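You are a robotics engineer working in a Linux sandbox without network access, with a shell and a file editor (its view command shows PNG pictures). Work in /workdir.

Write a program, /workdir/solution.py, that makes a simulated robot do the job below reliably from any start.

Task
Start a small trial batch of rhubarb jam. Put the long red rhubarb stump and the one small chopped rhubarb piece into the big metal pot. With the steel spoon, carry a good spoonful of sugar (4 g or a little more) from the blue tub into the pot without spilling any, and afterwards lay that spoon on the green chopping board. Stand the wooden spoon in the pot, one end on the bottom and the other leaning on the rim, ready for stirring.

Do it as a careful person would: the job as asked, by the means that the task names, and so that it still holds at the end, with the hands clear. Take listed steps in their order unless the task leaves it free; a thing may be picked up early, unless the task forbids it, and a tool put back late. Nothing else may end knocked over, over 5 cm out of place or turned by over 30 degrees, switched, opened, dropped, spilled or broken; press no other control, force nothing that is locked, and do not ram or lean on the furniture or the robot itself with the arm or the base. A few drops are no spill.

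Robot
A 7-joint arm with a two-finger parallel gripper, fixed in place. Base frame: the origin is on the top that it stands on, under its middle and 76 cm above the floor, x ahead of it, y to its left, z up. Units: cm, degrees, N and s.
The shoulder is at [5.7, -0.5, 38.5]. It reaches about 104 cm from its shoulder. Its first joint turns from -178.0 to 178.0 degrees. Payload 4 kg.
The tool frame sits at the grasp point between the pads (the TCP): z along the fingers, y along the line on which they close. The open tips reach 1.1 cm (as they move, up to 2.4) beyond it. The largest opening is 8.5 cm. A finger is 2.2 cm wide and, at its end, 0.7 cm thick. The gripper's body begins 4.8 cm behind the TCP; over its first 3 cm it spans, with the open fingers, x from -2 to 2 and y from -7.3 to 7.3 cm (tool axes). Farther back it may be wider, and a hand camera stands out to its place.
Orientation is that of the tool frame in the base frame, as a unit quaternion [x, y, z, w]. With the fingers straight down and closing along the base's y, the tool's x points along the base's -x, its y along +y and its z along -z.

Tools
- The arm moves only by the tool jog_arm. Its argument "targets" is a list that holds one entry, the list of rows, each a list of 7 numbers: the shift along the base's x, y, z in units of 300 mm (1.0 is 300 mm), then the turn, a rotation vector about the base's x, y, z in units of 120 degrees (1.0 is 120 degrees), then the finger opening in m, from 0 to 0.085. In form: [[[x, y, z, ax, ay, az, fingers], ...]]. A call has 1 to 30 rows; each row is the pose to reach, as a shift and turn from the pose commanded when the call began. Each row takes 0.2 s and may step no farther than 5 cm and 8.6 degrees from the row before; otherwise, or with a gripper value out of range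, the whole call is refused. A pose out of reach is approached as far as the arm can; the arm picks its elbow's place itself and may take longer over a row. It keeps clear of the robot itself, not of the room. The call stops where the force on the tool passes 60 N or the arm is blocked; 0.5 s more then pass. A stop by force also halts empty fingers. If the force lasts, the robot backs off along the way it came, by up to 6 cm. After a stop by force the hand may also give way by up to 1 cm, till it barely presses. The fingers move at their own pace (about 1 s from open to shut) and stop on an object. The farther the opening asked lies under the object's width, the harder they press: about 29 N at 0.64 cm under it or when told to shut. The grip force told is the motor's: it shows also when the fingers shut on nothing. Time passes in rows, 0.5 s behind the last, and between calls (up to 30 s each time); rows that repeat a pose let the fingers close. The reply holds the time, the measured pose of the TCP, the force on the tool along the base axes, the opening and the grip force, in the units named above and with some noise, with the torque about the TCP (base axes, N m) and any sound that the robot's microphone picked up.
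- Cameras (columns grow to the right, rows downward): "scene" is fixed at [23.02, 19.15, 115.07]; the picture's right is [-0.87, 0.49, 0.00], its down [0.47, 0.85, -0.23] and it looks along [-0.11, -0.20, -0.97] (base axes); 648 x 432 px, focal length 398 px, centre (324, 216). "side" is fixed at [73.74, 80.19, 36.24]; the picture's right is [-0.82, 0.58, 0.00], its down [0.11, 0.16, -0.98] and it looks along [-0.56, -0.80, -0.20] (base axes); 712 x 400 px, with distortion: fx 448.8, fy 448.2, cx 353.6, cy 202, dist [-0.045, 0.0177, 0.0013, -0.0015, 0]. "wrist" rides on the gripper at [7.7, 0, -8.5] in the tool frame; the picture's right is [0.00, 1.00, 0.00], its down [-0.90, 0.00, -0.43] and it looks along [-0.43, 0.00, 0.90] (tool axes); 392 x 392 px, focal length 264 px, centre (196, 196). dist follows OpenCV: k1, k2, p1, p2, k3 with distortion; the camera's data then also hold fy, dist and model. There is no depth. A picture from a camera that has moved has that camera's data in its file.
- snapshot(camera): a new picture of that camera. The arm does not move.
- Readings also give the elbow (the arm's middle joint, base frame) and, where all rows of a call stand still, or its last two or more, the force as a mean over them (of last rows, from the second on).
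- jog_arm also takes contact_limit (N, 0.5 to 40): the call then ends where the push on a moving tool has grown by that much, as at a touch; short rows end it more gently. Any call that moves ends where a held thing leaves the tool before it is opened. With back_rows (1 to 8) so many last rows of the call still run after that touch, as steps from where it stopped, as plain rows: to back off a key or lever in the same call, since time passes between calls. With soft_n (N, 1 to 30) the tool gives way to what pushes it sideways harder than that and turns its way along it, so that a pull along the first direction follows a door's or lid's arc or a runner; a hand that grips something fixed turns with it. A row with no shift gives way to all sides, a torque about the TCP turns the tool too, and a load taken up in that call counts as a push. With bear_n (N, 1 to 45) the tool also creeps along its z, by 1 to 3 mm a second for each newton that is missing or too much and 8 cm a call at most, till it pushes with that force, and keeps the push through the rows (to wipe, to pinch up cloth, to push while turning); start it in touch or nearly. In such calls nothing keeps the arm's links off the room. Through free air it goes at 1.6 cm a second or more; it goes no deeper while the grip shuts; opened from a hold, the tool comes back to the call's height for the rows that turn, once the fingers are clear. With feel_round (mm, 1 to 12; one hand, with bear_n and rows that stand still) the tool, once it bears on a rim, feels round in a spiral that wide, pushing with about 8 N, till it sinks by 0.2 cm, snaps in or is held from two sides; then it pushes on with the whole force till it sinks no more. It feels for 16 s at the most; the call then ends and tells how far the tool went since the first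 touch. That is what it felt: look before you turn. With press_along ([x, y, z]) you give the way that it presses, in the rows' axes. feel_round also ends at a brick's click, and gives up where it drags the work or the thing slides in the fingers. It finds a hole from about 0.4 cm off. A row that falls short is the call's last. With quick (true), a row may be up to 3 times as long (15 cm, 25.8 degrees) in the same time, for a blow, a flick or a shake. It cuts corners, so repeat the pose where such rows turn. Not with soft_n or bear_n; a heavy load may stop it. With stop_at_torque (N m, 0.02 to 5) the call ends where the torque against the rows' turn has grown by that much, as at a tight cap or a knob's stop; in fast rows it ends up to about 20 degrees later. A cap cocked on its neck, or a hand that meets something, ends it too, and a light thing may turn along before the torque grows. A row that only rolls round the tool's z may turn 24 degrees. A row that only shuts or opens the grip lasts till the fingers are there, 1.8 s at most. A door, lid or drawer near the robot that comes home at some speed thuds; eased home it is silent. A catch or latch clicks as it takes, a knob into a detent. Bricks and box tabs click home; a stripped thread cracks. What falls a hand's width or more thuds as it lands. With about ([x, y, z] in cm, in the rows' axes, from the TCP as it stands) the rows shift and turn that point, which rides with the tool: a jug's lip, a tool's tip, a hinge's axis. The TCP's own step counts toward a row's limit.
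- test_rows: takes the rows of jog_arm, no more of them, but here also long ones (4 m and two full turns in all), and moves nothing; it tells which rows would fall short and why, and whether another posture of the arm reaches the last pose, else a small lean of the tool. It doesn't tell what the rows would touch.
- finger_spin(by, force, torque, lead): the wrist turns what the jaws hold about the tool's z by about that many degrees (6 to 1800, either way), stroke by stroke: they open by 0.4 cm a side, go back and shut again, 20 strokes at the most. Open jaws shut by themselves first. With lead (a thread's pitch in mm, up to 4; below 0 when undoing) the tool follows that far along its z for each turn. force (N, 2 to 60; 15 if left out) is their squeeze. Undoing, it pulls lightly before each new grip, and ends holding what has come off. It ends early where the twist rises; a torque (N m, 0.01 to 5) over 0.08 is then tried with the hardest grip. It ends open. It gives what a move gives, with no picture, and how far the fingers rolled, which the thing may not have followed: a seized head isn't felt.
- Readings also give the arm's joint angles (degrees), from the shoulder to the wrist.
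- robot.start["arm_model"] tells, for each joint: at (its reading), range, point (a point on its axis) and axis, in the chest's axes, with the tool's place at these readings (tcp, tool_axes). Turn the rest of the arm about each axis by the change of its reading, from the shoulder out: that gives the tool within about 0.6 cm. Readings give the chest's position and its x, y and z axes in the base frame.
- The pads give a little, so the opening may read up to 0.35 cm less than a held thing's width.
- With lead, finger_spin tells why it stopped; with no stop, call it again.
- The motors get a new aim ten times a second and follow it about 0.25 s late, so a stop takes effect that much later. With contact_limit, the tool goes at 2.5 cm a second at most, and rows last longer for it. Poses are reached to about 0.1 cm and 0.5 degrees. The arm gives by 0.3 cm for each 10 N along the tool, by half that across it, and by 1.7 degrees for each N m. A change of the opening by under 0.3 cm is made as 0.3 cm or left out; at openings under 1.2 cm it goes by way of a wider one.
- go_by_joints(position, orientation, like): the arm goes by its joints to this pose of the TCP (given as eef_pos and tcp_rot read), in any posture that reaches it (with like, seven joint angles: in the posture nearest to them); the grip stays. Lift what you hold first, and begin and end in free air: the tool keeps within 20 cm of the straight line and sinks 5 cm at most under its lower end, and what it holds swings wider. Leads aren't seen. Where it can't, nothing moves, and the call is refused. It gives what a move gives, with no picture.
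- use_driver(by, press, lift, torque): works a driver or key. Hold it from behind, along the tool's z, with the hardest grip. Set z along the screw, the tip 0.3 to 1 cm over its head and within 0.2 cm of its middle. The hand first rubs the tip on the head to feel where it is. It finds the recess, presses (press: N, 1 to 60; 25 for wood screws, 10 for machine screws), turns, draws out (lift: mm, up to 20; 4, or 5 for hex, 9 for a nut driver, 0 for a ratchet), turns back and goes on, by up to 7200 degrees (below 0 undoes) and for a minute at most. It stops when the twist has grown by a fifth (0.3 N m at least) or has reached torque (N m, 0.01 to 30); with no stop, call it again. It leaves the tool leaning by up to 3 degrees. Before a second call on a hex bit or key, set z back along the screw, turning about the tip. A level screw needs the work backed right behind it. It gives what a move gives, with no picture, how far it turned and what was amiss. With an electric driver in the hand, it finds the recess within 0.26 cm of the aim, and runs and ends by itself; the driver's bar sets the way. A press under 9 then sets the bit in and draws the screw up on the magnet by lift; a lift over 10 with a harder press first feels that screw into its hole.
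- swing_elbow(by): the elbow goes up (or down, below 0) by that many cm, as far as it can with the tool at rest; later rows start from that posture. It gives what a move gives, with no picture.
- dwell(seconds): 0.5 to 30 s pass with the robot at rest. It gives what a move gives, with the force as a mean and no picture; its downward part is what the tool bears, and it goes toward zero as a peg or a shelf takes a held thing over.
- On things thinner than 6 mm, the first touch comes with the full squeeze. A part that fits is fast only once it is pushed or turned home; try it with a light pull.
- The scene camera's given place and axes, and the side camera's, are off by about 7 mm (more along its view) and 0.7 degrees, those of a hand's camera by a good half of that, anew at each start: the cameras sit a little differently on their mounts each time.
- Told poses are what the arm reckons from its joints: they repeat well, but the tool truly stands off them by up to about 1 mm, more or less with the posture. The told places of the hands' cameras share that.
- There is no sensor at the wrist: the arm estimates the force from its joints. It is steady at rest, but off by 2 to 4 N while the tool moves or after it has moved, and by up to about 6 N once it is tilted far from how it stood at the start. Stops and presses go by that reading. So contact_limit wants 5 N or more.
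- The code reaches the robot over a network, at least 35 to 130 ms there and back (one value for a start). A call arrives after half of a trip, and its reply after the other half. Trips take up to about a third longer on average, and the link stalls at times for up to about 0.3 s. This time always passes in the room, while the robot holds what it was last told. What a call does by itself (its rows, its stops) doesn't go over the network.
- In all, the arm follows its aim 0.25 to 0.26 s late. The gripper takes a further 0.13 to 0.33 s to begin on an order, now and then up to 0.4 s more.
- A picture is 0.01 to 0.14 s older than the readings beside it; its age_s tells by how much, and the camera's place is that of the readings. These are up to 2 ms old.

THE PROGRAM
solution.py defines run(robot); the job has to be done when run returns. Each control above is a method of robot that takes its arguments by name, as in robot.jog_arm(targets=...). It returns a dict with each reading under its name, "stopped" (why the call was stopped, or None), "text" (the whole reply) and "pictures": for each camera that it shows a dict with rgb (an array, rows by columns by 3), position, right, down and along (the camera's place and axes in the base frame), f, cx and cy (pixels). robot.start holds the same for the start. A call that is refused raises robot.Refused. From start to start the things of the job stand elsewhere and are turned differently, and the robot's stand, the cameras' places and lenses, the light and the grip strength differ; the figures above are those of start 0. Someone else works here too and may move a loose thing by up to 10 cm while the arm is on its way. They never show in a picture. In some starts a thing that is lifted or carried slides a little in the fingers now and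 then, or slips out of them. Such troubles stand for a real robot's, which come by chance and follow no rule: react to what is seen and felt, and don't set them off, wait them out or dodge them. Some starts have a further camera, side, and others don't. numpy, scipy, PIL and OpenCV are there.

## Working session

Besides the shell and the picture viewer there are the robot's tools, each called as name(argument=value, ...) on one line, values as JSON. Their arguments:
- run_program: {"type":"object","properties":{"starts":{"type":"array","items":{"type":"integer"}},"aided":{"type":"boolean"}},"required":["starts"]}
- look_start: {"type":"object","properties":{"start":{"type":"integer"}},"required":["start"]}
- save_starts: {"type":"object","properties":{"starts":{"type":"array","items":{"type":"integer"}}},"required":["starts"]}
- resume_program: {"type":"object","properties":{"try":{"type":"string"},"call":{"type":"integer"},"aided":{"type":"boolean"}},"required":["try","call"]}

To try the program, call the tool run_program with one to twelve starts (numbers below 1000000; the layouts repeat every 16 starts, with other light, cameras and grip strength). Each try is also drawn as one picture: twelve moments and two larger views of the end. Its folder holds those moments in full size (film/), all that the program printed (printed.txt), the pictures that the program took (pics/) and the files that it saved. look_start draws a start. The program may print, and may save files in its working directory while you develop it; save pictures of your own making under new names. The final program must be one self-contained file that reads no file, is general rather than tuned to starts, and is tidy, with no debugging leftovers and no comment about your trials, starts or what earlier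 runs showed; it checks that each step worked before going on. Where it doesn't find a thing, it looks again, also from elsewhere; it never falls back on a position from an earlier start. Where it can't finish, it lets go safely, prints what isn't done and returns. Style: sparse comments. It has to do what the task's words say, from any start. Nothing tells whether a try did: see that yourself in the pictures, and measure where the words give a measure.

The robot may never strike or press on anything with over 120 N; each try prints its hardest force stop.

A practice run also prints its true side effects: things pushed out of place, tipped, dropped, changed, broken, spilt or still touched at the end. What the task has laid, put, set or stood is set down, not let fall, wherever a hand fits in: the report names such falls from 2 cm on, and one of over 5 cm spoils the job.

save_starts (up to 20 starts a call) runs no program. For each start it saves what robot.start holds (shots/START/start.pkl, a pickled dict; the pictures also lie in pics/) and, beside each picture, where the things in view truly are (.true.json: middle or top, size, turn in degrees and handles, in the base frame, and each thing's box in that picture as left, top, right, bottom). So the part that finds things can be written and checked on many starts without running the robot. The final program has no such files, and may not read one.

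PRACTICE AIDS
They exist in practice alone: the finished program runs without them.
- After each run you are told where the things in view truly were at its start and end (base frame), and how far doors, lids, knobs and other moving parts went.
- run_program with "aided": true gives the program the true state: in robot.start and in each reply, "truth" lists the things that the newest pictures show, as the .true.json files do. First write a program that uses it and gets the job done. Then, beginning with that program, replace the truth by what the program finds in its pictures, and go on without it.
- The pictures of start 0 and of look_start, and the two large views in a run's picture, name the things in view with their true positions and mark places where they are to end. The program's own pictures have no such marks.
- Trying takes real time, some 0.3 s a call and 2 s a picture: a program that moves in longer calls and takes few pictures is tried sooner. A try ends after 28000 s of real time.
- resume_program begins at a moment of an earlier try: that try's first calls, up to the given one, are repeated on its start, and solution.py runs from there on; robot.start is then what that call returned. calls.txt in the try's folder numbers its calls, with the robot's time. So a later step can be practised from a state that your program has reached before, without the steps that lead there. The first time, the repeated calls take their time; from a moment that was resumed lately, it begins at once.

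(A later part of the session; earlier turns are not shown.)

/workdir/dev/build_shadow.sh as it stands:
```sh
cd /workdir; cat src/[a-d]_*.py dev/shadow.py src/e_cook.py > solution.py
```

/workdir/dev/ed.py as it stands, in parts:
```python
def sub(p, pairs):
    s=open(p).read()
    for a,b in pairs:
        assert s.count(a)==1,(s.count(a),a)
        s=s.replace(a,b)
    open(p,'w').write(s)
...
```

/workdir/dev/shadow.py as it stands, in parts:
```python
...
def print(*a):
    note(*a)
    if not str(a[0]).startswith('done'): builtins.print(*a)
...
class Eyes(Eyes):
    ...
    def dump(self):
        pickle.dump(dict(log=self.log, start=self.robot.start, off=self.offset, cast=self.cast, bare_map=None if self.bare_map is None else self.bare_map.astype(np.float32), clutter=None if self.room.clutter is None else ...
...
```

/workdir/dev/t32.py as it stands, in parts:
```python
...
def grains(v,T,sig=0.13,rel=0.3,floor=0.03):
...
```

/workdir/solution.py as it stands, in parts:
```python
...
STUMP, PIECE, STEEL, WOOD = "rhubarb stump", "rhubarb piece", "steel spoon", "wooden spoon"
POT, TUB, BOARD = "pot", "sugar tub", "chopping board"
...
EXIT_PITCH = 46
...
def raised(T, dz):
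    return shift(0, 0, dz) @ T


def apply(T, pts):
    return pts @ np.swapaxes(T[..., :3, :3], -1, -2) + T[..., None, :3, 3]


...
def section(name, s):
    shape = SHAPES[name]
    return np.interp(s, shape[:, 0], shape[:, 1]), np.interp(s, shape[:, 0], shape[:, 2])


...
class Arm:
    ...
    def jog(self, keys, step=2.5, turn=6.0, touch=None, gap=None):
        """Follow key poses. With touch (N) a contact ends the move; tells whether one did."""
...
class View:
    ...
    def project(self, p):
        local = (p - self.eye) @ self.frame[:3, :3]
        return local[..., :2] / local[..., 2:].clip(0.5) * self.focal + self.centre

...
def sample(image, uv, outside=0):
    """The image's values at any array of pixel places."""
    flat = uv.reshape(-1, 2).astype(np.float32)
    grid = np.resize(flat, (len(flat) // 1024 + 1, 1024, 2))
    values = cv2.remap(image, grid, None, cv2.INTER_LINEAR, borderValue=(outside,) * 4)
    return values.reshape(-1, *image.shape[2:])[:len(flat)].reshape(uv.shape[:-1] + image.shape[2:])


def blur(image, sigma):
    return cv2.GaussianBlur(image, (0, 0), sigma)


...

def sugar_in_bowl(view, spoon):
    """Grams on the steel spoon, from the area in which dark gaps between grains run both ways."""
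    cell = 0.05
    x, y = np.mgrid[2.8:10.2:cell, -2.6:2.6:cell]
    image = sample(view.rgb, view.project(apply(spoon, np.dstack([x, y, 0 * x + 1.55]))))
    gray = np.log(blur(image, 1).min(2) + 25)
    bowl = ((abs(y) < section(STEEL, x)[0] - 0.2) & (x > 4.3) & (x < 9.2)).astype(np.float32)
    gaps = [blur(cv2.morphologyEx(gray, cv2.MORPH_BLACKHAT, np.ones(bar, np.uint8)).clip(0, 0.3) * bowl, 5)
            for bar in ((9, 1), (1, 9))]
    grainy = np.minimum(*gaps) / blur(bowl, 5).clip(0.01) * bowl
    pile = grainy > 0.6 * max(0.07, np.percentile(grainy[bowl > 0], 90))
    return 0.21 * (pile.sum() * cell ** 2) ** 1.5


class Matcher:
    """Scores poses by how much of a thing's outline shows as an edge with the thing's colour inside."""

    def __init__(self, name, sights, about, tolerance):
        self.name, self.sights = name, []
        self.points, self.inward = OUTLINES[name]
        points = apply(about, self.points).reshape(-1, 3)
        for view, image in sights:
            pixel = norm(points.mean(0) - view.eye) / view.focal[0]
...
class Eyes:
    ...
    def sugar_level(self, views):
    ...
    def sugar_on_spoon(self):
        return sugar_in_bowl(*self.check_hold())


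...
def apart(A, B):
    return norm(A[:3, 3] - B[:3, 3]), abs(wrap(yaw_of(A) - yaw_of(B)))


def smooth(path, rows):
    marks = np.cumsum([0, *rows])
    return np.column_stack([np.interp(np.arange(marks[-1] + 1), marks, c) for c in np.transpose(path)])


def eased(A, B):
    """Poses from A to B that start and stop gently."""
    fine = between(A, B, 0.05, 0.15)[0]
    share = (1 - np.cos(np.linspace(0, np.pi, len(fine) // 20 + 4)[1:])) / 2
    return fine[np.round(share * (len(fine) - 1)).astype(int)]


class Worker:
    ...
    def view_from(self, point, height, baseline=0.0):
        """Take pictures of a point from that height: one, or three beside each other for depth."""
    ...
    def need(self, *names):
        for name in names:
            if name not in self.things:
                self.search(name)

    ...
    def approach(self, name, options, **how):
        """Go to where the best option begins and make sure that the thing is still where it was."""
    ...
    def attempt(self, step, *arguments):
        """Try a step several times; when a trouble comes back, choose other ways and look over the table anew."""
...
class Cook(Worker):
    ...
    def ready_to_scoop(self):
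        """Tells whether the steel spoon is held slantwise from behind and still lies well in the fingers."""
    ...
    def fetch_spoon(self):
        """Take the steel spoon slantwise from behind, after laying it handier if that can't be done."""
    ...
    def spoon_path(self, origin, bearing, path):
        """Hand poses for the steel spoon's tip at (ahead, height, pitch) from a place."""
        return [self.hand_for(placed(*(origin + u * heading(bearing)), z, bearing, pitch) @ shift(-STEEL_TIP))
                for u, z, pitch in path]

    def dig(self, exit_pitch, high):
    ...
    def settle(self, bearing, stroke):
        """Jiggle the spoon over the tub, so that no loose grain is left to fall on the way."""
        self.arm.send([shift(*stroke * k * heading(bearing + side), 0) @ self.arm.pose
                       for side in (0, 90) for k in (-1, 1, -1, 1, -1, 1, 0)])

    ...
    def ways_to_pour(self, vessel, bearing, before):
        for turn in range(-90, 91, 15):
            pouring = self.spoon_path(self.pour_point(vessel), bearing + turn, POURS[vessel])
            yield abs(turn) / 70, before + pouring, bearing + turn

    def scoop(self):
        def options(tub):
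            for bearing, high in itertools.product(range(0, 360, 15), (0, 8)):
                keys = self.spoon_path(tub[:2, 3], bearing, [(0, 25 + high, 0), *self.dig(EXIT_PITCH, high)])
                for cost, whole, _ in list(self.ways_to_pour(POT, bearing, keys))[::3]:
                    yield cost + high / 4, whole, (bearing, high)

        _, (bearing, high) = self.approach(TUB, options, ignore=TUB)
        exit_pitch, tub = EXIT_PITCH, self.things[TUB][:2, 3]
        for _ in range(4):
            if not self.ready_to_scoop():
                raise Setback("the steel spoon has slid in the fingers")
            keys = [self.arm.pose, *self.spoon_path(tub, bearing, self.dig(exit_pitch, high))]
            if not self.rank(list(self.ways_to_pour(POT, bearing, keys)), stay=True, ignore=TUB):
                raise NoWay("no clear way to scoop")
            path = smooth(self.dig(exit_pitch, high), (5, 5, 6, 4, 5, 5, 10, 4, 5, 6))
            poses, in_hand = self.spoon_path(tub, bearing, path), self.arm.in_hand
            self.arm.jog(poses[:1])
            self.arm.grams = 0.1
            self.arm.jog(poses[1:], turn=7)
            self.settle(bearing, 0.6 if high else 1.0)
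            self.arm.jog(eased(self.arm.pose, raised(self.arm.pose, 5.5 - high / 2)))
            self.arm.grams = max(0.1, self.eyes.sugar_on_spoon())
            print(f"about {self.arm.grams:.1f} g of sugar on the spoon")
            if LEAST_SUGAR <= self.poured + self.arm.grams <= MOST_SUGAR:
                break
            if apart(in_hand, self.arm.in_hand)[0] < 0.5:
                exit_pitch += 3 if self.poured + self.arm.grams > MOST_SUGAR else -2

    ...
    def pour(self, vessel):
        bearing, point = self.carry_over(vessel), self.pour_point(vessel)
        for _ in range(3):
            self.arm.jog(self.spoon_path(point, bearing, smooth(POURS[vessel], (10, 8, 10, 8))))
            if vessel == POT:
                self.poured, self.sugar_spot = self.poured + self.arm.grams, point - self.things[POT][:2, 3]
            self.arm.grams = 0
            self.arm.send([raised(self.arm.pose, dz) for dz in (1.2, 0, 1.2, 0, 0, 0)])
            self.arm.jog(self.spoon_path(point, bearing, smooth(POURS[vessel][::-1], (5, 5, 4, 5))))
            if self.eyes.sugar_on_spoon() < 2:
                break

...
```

View /workdir/pics/pick.png

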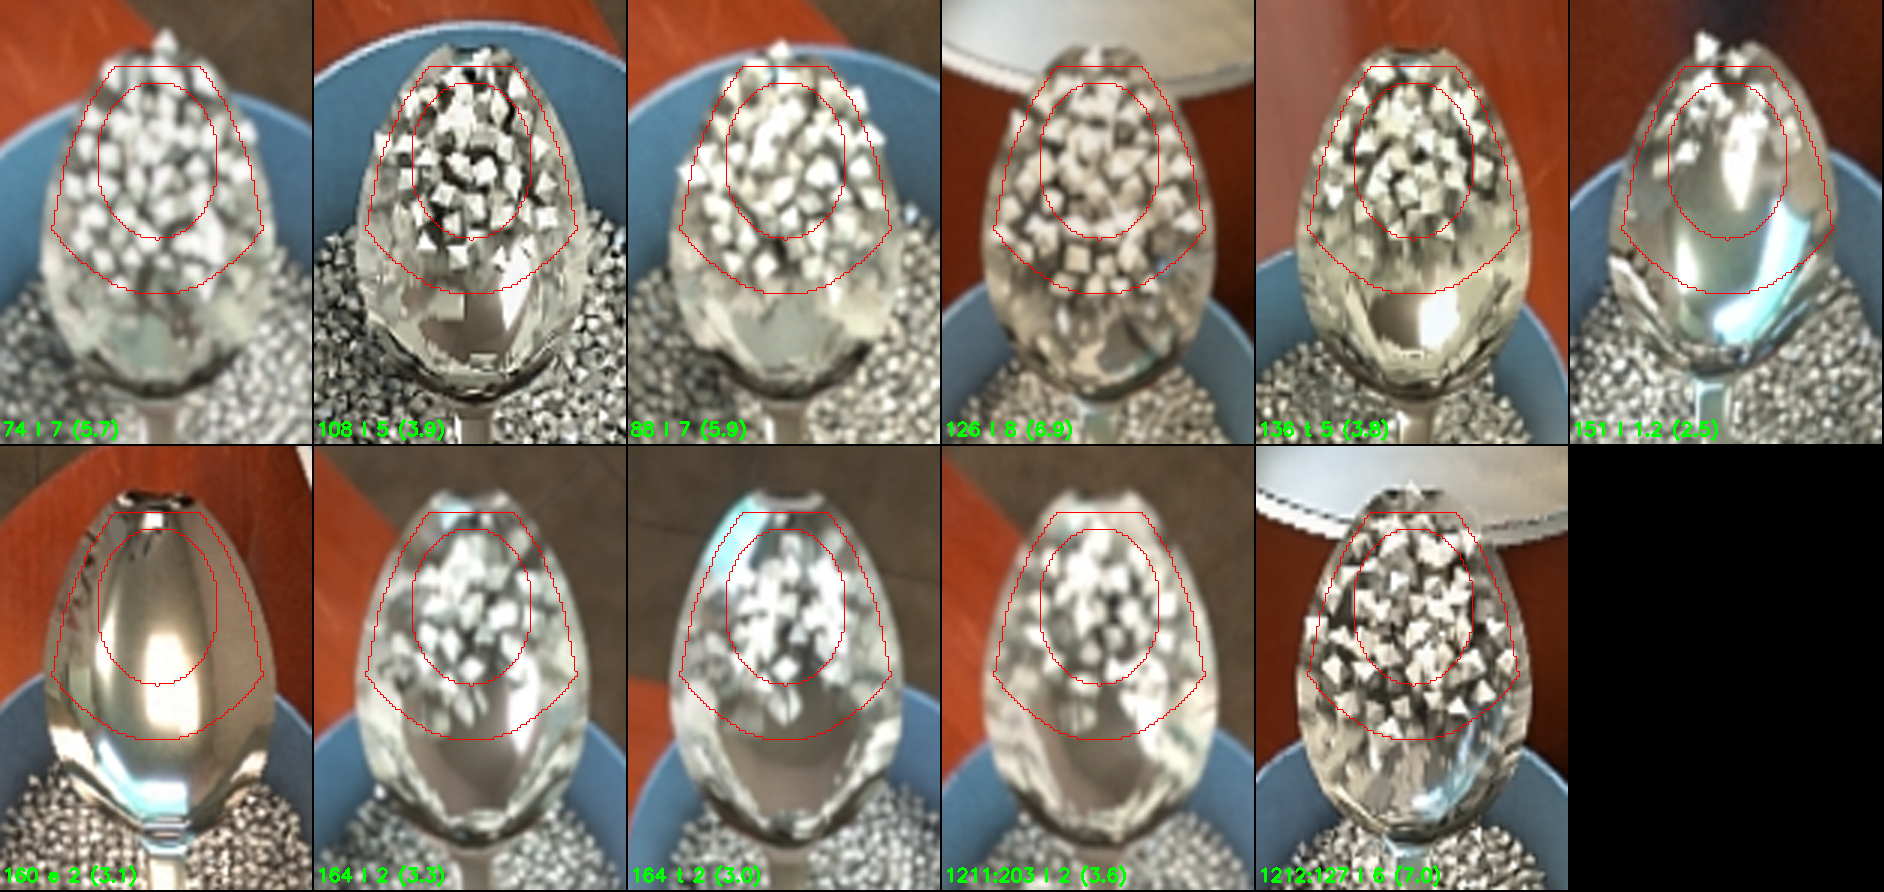

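```bash
cd /workdir && cat dev/ed.py && python3 - <<'EOF'
exec(open('dev/ed.py').read())
s=open(D).read()
a=s.index('def sugar_in_bowl'); b=s.index('class Matcher')
s=s[:a]+'''def sugar_in_bowl(view, spoon):
    """Grams on the steel spoon, from how much of the fringe around the pile's middle shows grains."""
    x, y = np.mgrid[4.5:9.8:0.05, -2.4:2.4:0.05]
    image = sample(view.rgb, view.project(apply(spoon, np.dstack([x, y, 0 * x + 1.55]))))
    (xx, xy), (_, yy) = map(np.gradient, np.gradient(np.log(blur(image, 1.5).min(2) + 10)))
    grainy = blur(np.sqrt((xx * yy - xy ** 2).clip(0)) * (xx < 0), 2)
    middle = np.hypot((x - 7.5) / 1.3, y) < 1
    fringe = ~middle & (abs(y) < section(STEEL, x)[0] - 0.2) & (x > 5.25 + 0.35 * y ** 2) & (x < 9.1)
    return 12.4 * np.tanh(grainy[fringe] / (0.5 * grainy[middle].mean() + 0.002)).mean() ** 2.25


'''+s[b:]
open(D,'w').write(s)
sub(E,[("if self.eyes.sugar_on_spoon() < 2:","if self.eyes.sugar_on_spoon() < 2.5:"),("exit_pitch += 3 if","exit_pitch += 1 if")])
EOF
cat > dev/series_test.py <<'EOF'


class Cook(Cook):
    def scoop(self):
        def options(tub):
            for bearing, high in itertools.product(range(0, 360, 15), (0, 8)):
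                keys = self.spoon_path(tub[:2, 3], bearing, [(0, 25 + high, 0), *self.dig(EXIT_PITCH, high)])
                for cost, whole, _ in list(self.ways_to_pour(POT, bearing, keys))[::3]:
                    yield cost + high / 4, whole, (bearing, high)

        _, (bearing, high) = self.approach(TUB, options, ignore=TUB)
        tub = self.things[TUB][:2, 3]
        for exit_pitch in (46, 44, 42, 44):
            if not self.ready_to_scoop():
                return
            path = smooth(self.dig(exit_pitch, high), (5, 5, 6, 4, 5, 5, 10, 4, 5, 6))
            poses, in_hand = self.spoon_path(tub, bearing, path), self.arm.in_hand
            self.arm.jog(poses[:1])
            self.arm.grams = 0.1
            self.arm.jog(poses[1:], turn=7)
            self.settle(bearing, 0.6 if high else 1.0)
            self.arm.jog(eased(self.arm.pose, raised(self.arm.pose, 5.5 - high / 2)))
            g = self.eyes.sugar_on_spoon()
            print(f"about {g:.1f} g; pitch {exit_pitch} moved {apart(in_hand, self.arm.in_hand)[0]:.2f} total {apart(self.arm.as_taken, self.arm.in_hand)[0]:.2f}")


def run(robot):
    c = Cook(robot)
    def one():
        c.need(POT, TUB)
        if c.sugar_level is None:
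            c.sugar_level = c.eyes.sugar_level(c.view_from(c.things[TUB][:3, 3] + [0, 0, 10], 24, 2.5))
        for _ in range(3):
            if c.ready_to_scoop(): break
            c.fetch_spoon()
        c.scoop()
    c.attempt(c.survey); c.attempt(one); c.eyes.dump()
EOF
sh dev/build_shadow.sh; cat dev/series_test.py >> solution.py; python3 -c "import solution"; diff -r src src_v5
```

```text
def sub(p, pairs):
    s=open(p).read()
    for a,b in pairs:
        assert s.count(a)==1,(s.count(a),a)
        s=s.replace(a,b)
    open(p,'w').write(s)
def cut(p,a,b,new):
    s=open(p).read(); i=s.index(a); j=s.index(b,i); open(p,'w').write(s[:i]+new+s[j:])
A,B,C,D,E=('/workdir/src/'+n for n in ('a_geom.py','b_plan.py','c_view.py','d_eyes.py','e_cook.py'))
diff -r src/d_eyes.py src_v5/d_eyes.py
54,55c54,56
<     """Grams on the steel spoon, from how much of the fringe around the pile's middle shows grains."""
<     x, y = np.mgrid[4.5:9.8:0.05, -2.4:2.4:0.05]
---
>     """Grams on the steel spoon, from the area in which dark gaps between grains run both ways."""
>     cell = 0.05
>     x, y = np.mgrid[2.8:10.2:cell, -2.6:2.6:cell]
57,61c58,64
<     (xx, xy), (_, yy) = map(np.gradient, np.gradient(np.log(blur(image, 1.5).min(2) + 10)))
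<     grainy = blur(np.sqrt((xx * yy - xy ** 2).clip(0)) * (xx < 0), 2)
<     middle = np.hypot((x - 7.5) / 1.3, y) < 1
<     fringe = ~middle & (abs(y) < section(STEEL, x)[0] - 0.2) & (x > 5.25 + 0.35 * y ** 2) & (x < 9.1)
<     return 12.4 * np.tanh(grainy[fringe] / (0.5 * grainy[middle].mean() + 0.002)).mean() ** 2.25
---
>     gray = np.log(blur(image, 1).min(2) + 25)
>     bowl = ((abs(y) < section(STEEL, x)[0] - 0.2) & (x > 4.3) & (x < 9.2)).astype(np.float32)
>     gaps = [blur(cv2.morphologyEx(gray, cv2.MORPH_BLACKHAT, np.ones(bar, np.uint8)).clip(0, 0.3) * bowl, 5)
>             for bar in ((9, 1), (1, 9))]
>     grainy = np.minimum(*gaps) / blur(bowl, 5).clip(0.01) * bowl
>     pile = grainy > 0.6 * max(0.07, np.percentile(grainy[bowl > 0], 90))
>     return 0.21 * (pile.sum() * cell ** 2) ** 1.5
diff -r src/e_cook.py src_v5/e_cook.py
459c459
<                 exit_pitch += 1 if self.poured + self.arm.grams > MOST_SUGAR else -2
---
>                 exit_pitch += 3 if self.poured + self.arm.grams > MOST_SUGAR else -2
483c483
<             if self.eyes.sugar_on_spoon() < 2.5:
---
>             if self.eyes.sugar_on_spoon() < 2:
```

run_program(starts=[165,166,167,168,169,170,171,173,174,175,180,188], aided=true)

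```text
start 165: the program ran to its end; ended at 246 s after 119 calls; force stops 0; side effects: spilled 6 ml or g; spilled 6 ml, and the words allow no drop; dessert spoon is still touched; something was spilt; picture: runs/049_start165/film.png
truly, at the start (base frame, cm): rhubarb stump middle [40.0, 23.3, 1.7], turned -76.0 degrees; stock pot middle [33.0, -9.0, 8.0], turned -45.0 degrees; rhubarb piece middle [32.2, 29.3, 1.6], turned -55.0 degrees; spoon middle [10.9, 34.5, 0.9], turned 80.0 degrees; sugar tub middle [18.0, -25.0, 7.3], turned -90.0 degrees; chopping board middle [32.6, 32.9, 0.4], turned -89.0 degrees; wooden spoon middle [32.0, 13.0, 0.8], turned 0.0 degrees; pot top [33.0, -9.0, 0.5], turned -45.0 degrees; rhubarb stalk middle [22.1, 62.8, 26.8], turned -81.0 degrees; rhubarb stalk middle [29.8, 58.7, 20.2], turned -89.0 degrees; rhubarb stalk middle [20.4, 60.2, 19.9], turned -140.0 degrees; rhubarb stalk middle [17.3, 64.8, 19.9], turned 171.0 degrees; rhubarb stalk middle [23.9, 58.9, 14.2], turned -85.0 degrees; rhubarb stalk middle [16.0, 67.0, 22.8], turned -92.0 degrees; rhubarb stalk middle [26.2, 67.6, 23.6], turned -17.0 degrees; rhubarb stalk middle [31.3, 67.0, 24.1], turned -28.0 degrees
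truly, at the end (base frame, cm): rhubarb stump middle [40.0, 23.3, 1.7], turned -76.0 degrees; stock pot middle [33.0, -9.0, 8.0], turned -45.0 degrees; rhubarb piece middle [32.2, 29.3, 1.6], turned -55.0 degrees; spoon middle [22.8, -20.2, 24.6], turned -135.0 degrees; sugar tub middle [18.0, -25.0, 7.3], turned -90.0 degrees; chopping board middle [32.6, 32.9, 0.4], turned -89.0 degrees; wooden spoon middle [32.0, 13.0, 0.8], turned 0.0 degrees; pot top [33.0, -9.0, 0.5], turned -45.0 degrees
truly, parts that move: bucket handle turns from 0 (shut) to 251 (open) degrees: -0 at the start, -0 to -0 on the way, -0 at the end; shutter button slides from 0 (shut) to 2 (open) mm: -0 at the start, -0 to -0 on the way, -0 at the end
about 4.4 g; pitch 46 moved 0.56 total 0.56
about 6.3 g; pitch 44 moved 0.01 total 0.55
about 5.6 g; pitch 42 moved 0.17 total 0.72
about 6.5 g; pitch 44 moved 0.03 total 0.74

start 166: the program ran to its end; ended at 268 s after 122 calls; force stops 0; side effects: spilled 4 ml or g; spilled 4 ml, and the words allow no drop; dessert spoon is still touched; something was spilt; picture: runs/049_start166/film.png
truly, at the start (base frame, cm): rhubarb stump middle [40.0, 23.3, 1.7], turned -76.0 degrees; stock pot middle [33.0, -9.0, 8.0], turned -45.0 degrees; rhubarb piece middle [32.2, 29.3, 1.6], turned -55.0 degrees; spoon middle [13.7, 27.6, 0.9], turned -90.0 degrees; sugar tub middle [18.0, -25.0, 7.3], turned -90.0 degrees; chopping board middle [32.6, 32.9, 0.4], turned -89.0 degrees; wooden spoon middle [32.0, 13.0, 0.8], turned 0.0 degrees; pot top [33.0, -9.0, 0.5], turned -45.0 degrees
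truly, at the end (base frame, cm): rhubarb stump middle [40.0, 23.3, 1.7], turned -76.0 degrees; stock pot middle [33.0, -9.0, 8.0], turned -45.0 degrees; rhubarb piece middle [32.2, 29.3, 1.6], turned -55.0 degrees; spoon middle [13.1, -29.8, 24.7], turned 46.0 degrees; sugar tub middle [18.0, -25.0, 7.3], turned -90.0 degrees; chopping board middle [32.6, 32.9, 0.4], turned -89.0 degrees; wooden spoon middle [32.0, 13.0, 0.8], turned 0.0 degrees; pot top [33.0, -9.0, 0.5], turned -45.0 degrees
truly, parts that move: shutter button slides from 0 (shut) to 2 (open) mm: -0 at the start, -0 to -0 on the way, -0 at the end
about 6.0 g; pitch 46 moved 0.00 total 0.06
about 5.5 g; pitch 44 moved 0.00 total 0.06
about 5.0 g; pitch 42 moved 0.00 total 0.06
about 3.7 g; pitch 44 moved 0.00 total 0.06

start 167: the program ran to its end; ended at 251 s after 120 calls; force stops 0; side effects: spilled 6 ml or g; spilled 6 ml, and the words allow no drop; dessert spoon is still touched; something was spilt; picture: runs/049_start167/film.png
truly, at the start (base frame, cm): rhubarb stump middle [40.0, 23.3, 1.7], turned -76.0 degrees; stock pot middle [33.0, -9.0, 8.0], turned -45.0 degrees; rhubarb piece middle [32.2, 29.3, 1.6], turned -55.0 degrees; spoon middle [-4.9, 36.8, 0.9], turned -160.0 degrees; sugar tub middle [18.0, -25.0, 7.3], turned -90.0 degrees; chopping board middle [32.6, 32.9, 0.4], turned -89.0 degrees; wooden spoon middle [32.0, 13.0, 0.8], turned 0.0 degrees; pot top [33.0, -9.0, 0.5], turned -45.0 degrees
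truly, at the end (base frame, cm): rhubarb stump middle [40.0, 23.3, 1.7], turned -76.0 degrees; stock pot middle [33.0, -9.0, 8.0], turned -45.0 degrees; rhubarb piece middle [32.2, 29.3, 1.6], turned -55.0 degrees; spoon middle [13.2, -29.9, 24.7], turned 45.0 degrees; sugar tub middle [18.0, -25.0, 7.3], turned -90.0 degrees; chopping board middle [32.6, 32.9, 0.4], turned -89.0 degrees; wooden spoon middle [32.0, 13.0, 0.8], turned 0.0 degrees; pot top [33.0, -9.0, 0.5], turned -45.0 degrees
truly, parts that move: shutter button slides from 0 (shut) to 2 (open) mm: -0 at the start, -0 to -0 on the way, -0 at the end; bucket handle turns from 0 (shut) to 251 (open) degrees: -0 at the start, -0 to -0 on the way, -0 at the end
about 7.7 g; pitch 46 moved 0.00 total 0.01
about 5.2 g; pitch 44 moved 0.00 total 0.01
about 4.6 g; pitch 42 moved 0.00 total 0.01
about 5.6 g; pitch 44 moved 0.00 total 0.01

start 168: the program ran to its end; ended at 247 s after 119 calls; force stops 0; side effects: spilled 5 ml or g; spilled 5 ml, and the words allow no drop; dessert spoon is still touched; something was spilt; picture: runs/049_start168/film.png
truly, at the start (base frame, cm): rhubarb stump middle [40.0, 23.3, 1.7], turned -76.0 degrees; stock pot middle [33.0, -9.0, 8.0], turned -45.0 degrees; rhubarb piece middle [32.2, 29.3, 1.6], turned -55.0 degrees; spoon middle [1.6, 35.3, 0.9], turned 106.0 degrees; sugar tub middle [18.0, -25.0, 7.3], turned -90.0 degrees; chopping board middle [32.6, 32.9, 0.4], turned -89.0 degrees; wooden spoon middle [32.0, 13.0, 0.8], turned 0.0 degrees; pot top [33.0, -9.0, 0.5], turned -45.0 degrees; rhubarb stalk middle [22.1, 62.8, 26.8], turned -81.0 degrees; rhubarb stalk middle [29.8, 58.7, 20.2], turned -89.0 degrees; rhubarb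 stalk middle [20.4, 60.2, 19.9], turned -140.0 degrees; rhubarb stalk middle [26.2, 67.6, 23.6], turned -17.0 degrees; rhubarb stalk middle [17.3, 64.8, 19.9], turned 171.0 degrees; rhubarb stalk middle [16.0, 67.0, 22.8], turned -92.0 degrees; rhubarb stalk middle [31.3, 67.0, 24.1], turned -28.0 degrees; rhubarb stalk middle [23.9, 58.9, 14.2], turned -85.0 degrees
truly, at the end (base frame, cm): rhubarb stump middle [40.0, 23.3, 1.7], turned -76.0 degrees; stock pot middle [33.0, -9.0, 8.0], turned -45.0 degrees; rhubarb piece middle [32.2, 29.3, 1.6], turned -55.0 degrees; spoon middle [22.9, -20.2, 24.7], turned -135.0 degrees; sugar tub middle [18.0, -25.0, 7.3], turned -90.0 degrees; chopping board middle [32.6, 32.9, 0.4], turned -89.0 degrees; wooden spoon middle [32.0, 13.0, 0.8], turned 0.0 degrees; pot top [33.0, -9.0, 0.5], turned -45.0 degrees
truly, parts that move: bucket handle turns from 0 (shut) to 251 (open) degrees: -0 at the start, -0 to -0 on the way, -0 at the end; shutter button slides from 0 (shut) to 2 (open) mm: -0 at the start, -0 to -0 on the way, -0 at the end
about 5.9 g; pitch 46 moved 0.00 total 0.01
about 6.1 g; pitch 44 moved 0.00 total 0.01
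about 5.2 g; pitch 42 moved 0.00 total 0.01
about 6.4 g; pitch 44 moved 0.00 total 0.01

start 169: the program ran to its end; ended at 262 s after 125 calls; force stops 0; side effects: spilled 5 ml or g; spilled 5 ml, and the words allow no drop; dessert spoon is still touched; something was spilt; picture: runs/049_start169/film.png
truly, at the start (base frame, cm): rhubarb stump middle [40.0, 23.3, 1.7], turned -76.0 degrees; stock pot middle [33.0, -9.0, 8.0], turned -45.0 degrees; rhubarb piece middle [32.2, 29.3, 1.6], turned -55.0 degrees; spoon middle [1.9, 38.2, 0.9], turned -11.0 degrees; sugar tub middle [18.0, -25.0, 7.3], turned -90.0 degrees; chopping board middle [32.6, 32.9, 0.4], turned -89.0 degrees; wooden spoon middle [32.0, 13.0, 0.8], turned 0.0 degrees; pot top [33.0, -9.0, 0.5], turned -45.0 degrees; rhubarb stalk middle [29.8, 58.7, 20.2], turned -89.0 degrees; rhubarb stalk middle [22.1, 62.8, 26.8], turned -81.0 degrees; rhubarb stalk middle [20.4, 60.2, 19.9], turned -140.0 degrees; rhubarb stalk middle [31.3, 67.0, 24.1], turned -28.0 degrees; rhubarb stalk middle [32.3, 66.1, 20.7], turned -71.0 degrees; rhubarb stalk middle [23.9, 58.9, 14.2], turned -85.0 degrees; rhubarb stalk middle [17.3, 64.8, 19.9], turned 171.0 degrees; rhubarb stalk middle [16.0, 67.0, 22.8], turned -92.0 degrees
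truly, at the end (base frame, cm): rhubarb stump middle [40.0, 23.3, 1.7], turned -76.0 degrees; stock pot middle [33.0, -9.0, 8.0], turned -45.0 degrees; rhubarb piece middle [32.2, 29.3, 1.6], turned -55.0 degrees; spoon middle [13.0, -29.8, 24.8], turned 45.0 degrees; sugar tub middle [18.0, -25.0, 7.3], turned -90.0 degrees; chopping board middle [32.6, 32.9, 0.4], turned -89.0 degrees; wooden spoon middle [32.0, 13.0, 0.8], turned 0.0 degrees; pot top [33.0, -9.0, 0.5], turned -45.0 degrees
truly, parts that move: shutter button slides from 0 (shut) to 2 (open) mm: -0 at the start, -0 to -0 on the way, -0 at the end; bucket handle turns from 0 (shut) to 251 (open) degrees: -0 at the start, -0 to -0 on the way, -0 at the end
setback: the steel spoon has been moved
about 7.7 g; pitch 46 moved 0.00 total 0.00
about 5.1 g; pitch 44 moved 0.00 total 0.00
about 4.0 g; pitch 42 moved 0.00 total 0.00
about 4.8 g; pitch 44 moved 0.00 total 0.00

start 170: the program ran to its end; ended at 244 s after 117 calls; force stops 0; side effects: spilled 5 ml or g; spilled 5 ml, and the words allow no drop; dessert spoon is still touched; something was spilt; picture: runs/049_start170/film.png
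truly, at the start (base frame, cm): rhubarb stump middle [40.0, 28.3, 1.7], turned -76.0 degrees; stock pot middle [33.0, -4.0, 8.0], turned -45.0 degrees; rhubarb piece middle [32.2, 34.3, 1.6], turned -55.0 degrees; spoon middle [6.2, 27.3, 0.9], turned 128.0 degrees; sugar tub middle [18.0, -20.0, 7.3], turned -90.0 degrees; chopping board middle [32.6, 37.9, 0.4], turned -89.0 degrees; wooden spoon middle [32.0, 18.0, 0.8], turned 0.0 degrees; pot top [33.0, -4.0, 0.5], turned -45.0 degrees
truly, at the end (base frame, cm): rhubarb stump middle [40.0, 28.3, 1.7], turned -76.0 degrees; stock pot middle [33.0, -4.0, 8.0], turned -45.0 degrees; rhubarb piece middle [32.2, 34.3, 1.6], turned -55.0 degrees; spoon middle [12.2, -23.7, 24.7], turned 30.0 degrees; sugar tub middle [18.0, -20.0, 7.3], turned -90.0 degrees; chopping board middle [32.6, 37.9, 0.4], turned -89.0 degrees; wooden spoon middle [32.0, 18.0, 0.8], turned 0.0 degrees; pot top [33.0, -4.0, 0.5], turned -45.0 degrees
truly, parts that move: bucket handle turns from 0 (shut) to 251 (open) degrees: -0 at the start, -0 to -0 on the way, -0 at the end; shutter button slides from 0 (shut) to 2 (open) mm: -0 at the start, -0 to -0 on the way, -0 at the end
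about 6.4 g; pitch 46 moved 0.00 total 0.04
about 5.2 g; pitch 44 moved 0.00 total 0.04
about 5.9 g; pitch 42 moved 0.00 total 0.04
about 4.6 g; pitch 44 moved 0.00 total 0.04

start 171: the program ran to its end; ended at 298 s after 136 calls; force stops 0; side effects: spilled 6 ml or g; spilled 6 ml, and the words allow no drop; dessert spoon is still touched; something was spilt; picture: runs/049_start171/film.png
truly, at the start (base frame, cm): rhubarb stump middle [40.0, 23.3, 1.7], turned -76.0 degrees; stock pot middle [33.0, -9.0, 8.0], turned -45.0 degrees; rhubarb piece middle [32.2, 29.3, 1.6], turned -55.0 degrees; spoon middle [5.3, 28.3, 0.9], turned -37.0 degrees; sugar tub middle [18.0, -25.0, 7.3], turned -90.0 degrees; chopping board middle [32.6, 32.9, 0.4], turned -89.0 degrees; wooden spoon middle [32.0, 13.0, 0.8], turned 0.0 degrees; pot top [33.0, -9.0, 0.5], turned -45.0 degrees
truly, at the end (base frame, cm): rhubarb stump middle [40.0, 23.3, 1.7], turned -76.0 degrees; stock pot middle [33.0, -9.0, 8.0], turned -45.0 degrees; rhubarb piece middle [32.2, 29.3, 1.6], turned -55.0 degrees; spoon middle [13.8, -29.4, 24.6], turned 43.0 degrees; sugar tub middle [18.0, -25.0, 7.3], turned -90.0 degrees; chopping board middle [32.6, 32.9, 0.4], turned -89.0 degrees; wooden spoon middle [32.0, 13.0, 0.8], turned 0.0 degrees; pot top [33.0, -9.0, 0.5], turned -45.0 degrees
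truly, parts that move: shutter button slides from 0 (shut) to 2 (open) mm: -0 at the start, -0 to -0 on the way, -0 at the end
setback: the steel spoon slipped out of the fingers
about 5.8 g; pitch 46 moved 0.46 total 0.48
about 3.8 g; pitch 44 moved 0.75 total 1.20
about 4.1 g; pitch 42 moved 0.25 total 1.46
about 5.0 g; pitch 44 moved 0.46 total 1.92

start 173: the program ran to its end; ended at 279 s after 127 calls; force stops 0; side effects: spilled 4 ml or g; spilled 4 ml, and the words allow no drop; dessert spoon is still touched; something was spilt; picture: runs/049_start173/film.png
truly, at the start (base frame, cm): rhubarb stump middle [40.0, 28.3, 1.7], turned -76.0 degrees; stock pot middle [33.0, -4.0, 8.0], turned -45.0 degrees; rhubarb piece middle [32.2, 34.3, 1.6], turned -55.0 degrees; spoon middle [7.7, 35.7, 0.9], turned -128.0 degrees; sugar tub middle [18.0, -20.0, 7.3], turned -90.0 degrees; chopping board middle [32.6, 37.9, 0.4], turned -89.0 degrees; wooden spoon middle [32.0, 18.0, 0.8], turned 0.0 degrees; pot top [33.0, -4.0, 0.5], turned -45.0 degrees; rhubarb stalk middle [22.1, 67.8, 26.8], turned -81.0 degrees; rhubarb stalk middle [20.4, 65.2, 19.9], turned -140.0 degrees; rhubarb stalk middle [29.8, 63.7, 20.2], turned -89.0 degrees; rhubarb stalk middle [17.3, 69.8, 19.9], turned 171.0 degrees; rhubarb stalk middle [16.0, 72.0, 22.8], turned -92.0 degrees; rhubarb stalk middle [23.9, 63.9, 14.2], turned -85.0 degrees
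truly, at the end (base frame, cm): rhubarb stump middle [40.0, 28.3, 1.7], turned -76.0 degrees; stock pot middle [33.0, -4.0, 8.0], turned -45.0 degrees; rhubarb piece middle [32.2, 34.3, 1.6], turned -55.0 degrees; spoon middle [21.4, -13.9, 24.7], turned -120.0 degrees; sugar tub middle [18.0, -20.0, 7.3], turned -90.0 degrees; chopping board middle [32.6, 37.9, 0.4], turned -89.0 degrees; wooden spoon middle [32.0, 18.0, 0.8], turned 0.0 degrees
truly, parts that move: shutter button slides from 0 (shut) to 2 (open) mm: -0 at the start, -0 to -0 on the way, -0 at the end
setback: the steel spoon has been moved
about 5.9 g; pitch 46 moved 0.00 total 0.38
about 4.7 g; pitch 44 moved 0.00 total 0.38
about 4.7 g; pitch 42 moved 0.00 total 0.38
about 3.8 g; pitch 44 moved 0.00 total 0.38

start 174: the program ran to its end; ended at 251 s after 119 calls; force stops 0; side effects: spilled 4 ml or g; spilled 4 ml, and the words allow no drop; dessert spoon is still touched; something was spilt; picture: runs/049_start174/film.png
truly, at the start (base frame, cm): rhubarb stump middle [40.0, 23.3, 1.7], turned -76.0 degrees; stock pot middle [33.0, -9.0, 8.0], turned -45.0 degrees; rhubarb piece middle [32.2, 29.3, 1.6], turned -55.0 degrees; spoon middle [5.0, 39.7, 0.9], turned 176.0 degrees; sugar tub middle [18.0, -25.0, 7.3], turned -90.0 degrees; chopping board middle [32.6, 32.9, 0.4], turned -89.0 degrees; wooden spoon middle [32.0, 13.0, 0.8], turned 0.0 degrees; pot top [33.0, -9.0, 0.5], turned -45.0 degrees
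truly, at the end (base frame, cm): rhubarb stump middle [40.0, 23.3, 1.7], turned -76.0 degrees; stock pot middle [33.0, -9.0, 8.0], turned -45.0 degrees; rhubarb piece middle [32.2, 29.3, 1.6], turned -55.0 degrees; spoon middle [22.9, -20.2, 24.8], turned -135.0 degrees; sugar tub middle [18.0, -25.0, 7.3], turned -90.0 degrees; chopping board middle [32.6, 32.9, 0.4], turned -89.0 degrees; wooden spoon middle [32.0, 13.0, 0.8], turned 0.0 degrees
truly, parts that move: shutter button slides from 0 (shut) to 2 (open) mm: -0 at the start, -0 to -0 on the way, -0 at the end
about 4.7 g; pitch 46 moved 0.00 total 0.06
about 4.1 g; pitch 44 moved 0.36 total 0.36
about 3.7 g; pitch 42 moved 0.42 total 0.78
about 5.3 g; pitch 44 moved 0.06 total 0.77

start 175: the program ran to its end; ended at 259 s after 120 calls; force stops 0; side effects: spilled 6 ml or g; spilled 6 ml, and the words allow no drop; dessert spoon is still touched; something was spilt; picture: runs/049_start175/film.png
truly, at the start (base frame, cm): rhubarb stump middle [40.0, 18.3, 1.7], turned -76.0 degrees; stock pot middle [33.0, -14.0, 8.0], turned -45.0 degrees; rhubarb piece middle [32.2, 24.3, 1.6], turned -55.0 degrees; spoon middle [4.0, 31.1, 0.9], turned -33.0 degrees; sugar tub middle [18.0, -30.0, 7.3], turned -90.0 degrees; chopping board middle [32.6, 27.9, 0.4], turned -89.0 degrees; wooden spoon middle [32.0, 8.0, 0.8], turned 0.0 degrees; pot top [33.0, -14.0, 0.5], turned -45.0 degrees
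truly, at the end (base frame, cm): rhubarb stump middle [40.0, 18.3, 1.7], turned -76.0 degrees; stock pot middle [33.0, -14.0, 8.0], turned -45.0 degrees; rhubarb piece middle [32.2, 24.3, 1.6], turned -55.0 degrees; spoon middle [13.2, -34.8, 24.6], turned 45.0 degrees; sugar tub middle [18.0, -30.0, 7.3], turned -90.0 degrees; chopping board middle [32.6, 27.9, 0.4], turned -89.0 degrees; wooden spoon middle [32.0, 8.0, 0.8], turned 0.0 degrees; pot top [33.0, -14.0, 0.5], turned -45.0 degrees
truly, parts that move: shutter button slides from 0 (shut) to 2 (open) mm: -0 at the start, -0 to -0 on the way, -0 at the end; bucket handle turns from 0 (shut) to 251 (open) degrees: -0 at the start, -0 to -0 on the way, -0 at the end
about 6.1 g; pitch 46 moved 0.00 total 0.01
about 4.6 g; pitch 44 moved 0.00 total 0.01
about 4.8 g; pitch 42 moved 0.00 total 0.01
about 5.2 g; pitch 44 moved 0.00 total 0.01

start 180: the program ran to its end; ended at 192 s after 97 calls; force stops 0; side effects: spilled 4 ml or g; spilled 4 ml, and the words allow no drop; dessert spoon is still touched; something was spilt; picture: runs/049_start180/film.png
truly, at the start (base frame, cm): rhubarb stump middle [16.7, 40.0, 1.7], turned 14.0 degrees; stock pot middle [49.0, 33.0, 8.0], turned 45.0 degrees; rhubarb piece middle [10.7, 32.2, 1.6], turned 35.0 degrees; spoon middle [22.9, 1.4, 0.9], turned -175.0 degrees; sugar tub middle [65.0, 18.0, 7.3], turned 0.0 degrees; chopping board middle [7.1, 32.6, 0.4], turned 1.0 degrees; wooden spoon middle [27.0, 32.0, 0.8], turned 90.0 degrees; pot top [49.0, 33.0, 0.5], turned 45.0 degrees
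truly, at the end (base frame, cm): rhubarb stump middle [16.7, 40.0, 1.7], turned 14.0 degrees; stock pot middle [49.0, 33.0, 8.0], turned 45.0 degrees; rhubarb piece middle [10.7, 32.2, 1.6], turned 35.0 degrees; spoon middle [60.1, 23.0, 24.7], turned -45.0 degrees; sugar tub middle [65.0, 18.0, 7.3], turned 0.0 degrees; chopping board middle [7.1, 32.6, 0.4], turned 1.0 degrees; wooden spoon middle [27.0, 32.0, 0.8], turned 90.0 degrees
about 5.9 g; pitch 46 moved 0.00 total 0.02
about 7.5 g; pitch 44 moved 0.00 total 0.02
about 4.5 g; pitch 42 moved 0.00 total 0.02
about 5.2 g; pitch 44 moved 0.00 total 0.02

start 188: the program ran to its end; ended at 145 s after 79 calls; force stops 0; side effects: dessert spoon tipped; dessert spoon is still touched; picture: runs/049_start188/film.png
truly, at the start (base frame, cm): rhubarb stump middle [40.0, 28.3, 1.7], turned -76.0 degrees; stock pot middle [33.0, -4.0, 8.0], turned -45.0 degrees; rhubarb piece middle [32.2, 34.3, 1.6], turned -55.0 degrees; spoon middle [9.1, 33.7, 0.9], turned 163.0 degrees; sugar tub middle [18.0, -20.0, 7.3], turned -90.0 degrees; chopping board middle [32.6, 37.9, 0.4], turned -89.0 degrees; wooden spoon middle [32.0, 18.0, 0.8], turned 0.0 degrees; pot top [33.0, -4.0, 0.5], turned -45.0 degrees
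truly, at the end (base frame, cm): rhubarb stump middle [40.0, 28.3, 1.7], turned -76.0 degrees; stock pot middle [33.0, -4.0, 8.0], turned -45.0 degrees; rhubarb piece middle [32.2, 34.3, 1.6], turned -55.0 degrees; spoon middle [13.4, -28.3, 24.4], turned 54.0 degrees; sugar tub middle [18.0, -20.0, 7.3], turned -90.0 degrees; chopping board middle [32.6, 37.9, 0.4], turned -89.0 degrees; wooden spoon middle [32.0, 18.0, 0.8], turned 0.0 degrees; pot top [33.0, -4.0, 0.5], turned -45.0 degrees
truly, parts that move: shutter button slides from 0 (shut) to 2 (open) mm: -0 at the start, -0 to -0 on the way, -0 at the end
setback: the steel spoon has been moved
```

```bash
cd /workdir && ls && wc -l src/* && diff -r src src_v5 | head -150
```

```text
__pycache__
dev
pics
runs
shots
solution.py
src
src_v1
src_v2
src_v3
src_v4
src_v5
start0
  149 src/a_geom.py
  344 src/b_plan.py
  140 src/c_view.py
  324 src/d_eyes.py
  597 src/e_cook.py
 1554 total
diff -r src/d_eyes.py src_v5/d_eyes.py
54,55c54,56
<     """Grams on the steel spoon, from how much of the fringe around the pile's middle shows grains."""
<     x, y = np.mgrid[4.5:9.8:0.05, -2.4:2.4:0.05]
---
>     """Grams on the steel spoon, from the area in which dark gaps between grains run both ways."""
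>     cell = 0.05
>     x, y = np.mgrid[2.8:10.2:cell, -2.6:2.6:cell]
57,61c58,64
<     (xx, xy), (_, yy) = map(np.gradient, np.gradient(np.log(blur(image, 1.5).min(2) + 10)))
<     grainy = blur(np.sqrt((xx * yy - xy ** 2).clip(0)) * (xx < 0), 2)
<     middle = np.hypot((x - 7.5) / 1.3, y) < 1
<     fringe = ~middle & (abs(y) < section(STEEL, x)[0] - 0.2) & (x > 5.25 + 0.35 * y ** 2) & (x < 9.1)
<     return 12.4 * np.tanh(grainy[fringe] / (0.5 * grainy[middle].mean() + 0.002)).mean() ** 2.25
---
>     gray = np.log(blur(image, 1).min(2) + 25)
>     bowl = ((abs(y) < section(STEEL, x)[0] - 0.2) & (x > 4.3) & (x < 9.2)).astype(np.float32)
>     gaps = [blur(cv2.morphologyEx(gray, cv2.MORPH_BLACKHAT, np.ones(bar, np.uint8)).clip(0, 0.3) * bowl, 5)
>             for bar in ((9, 1), (1, 9))]
>     grainy = np.minimum(*gaps) / blur(bowl, 5).clip(0.01) * bowl
>     pile = grainy > 0.6 * max(0.07, np.percentile(grainy[bowl > 0], 90))
>     return 0.21 * (pile.sum() * cell ** 2) ** 1.5
diff -r src/e_cook.py src_v5/e_cook.py
459c459
<                 exit_pitch += 1 if self.poured + self.arm.grams > MOST_SUGAR else -2
---
>                 exit_pitch += 3 if self.poured + self.arm.grams > MOST_SUGAR else -2
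483c483
<             if self.eyes.sugar_on_spoon() < 2.5:
---
>             if self.eyes.sugar_on_spoon() < 2:
```

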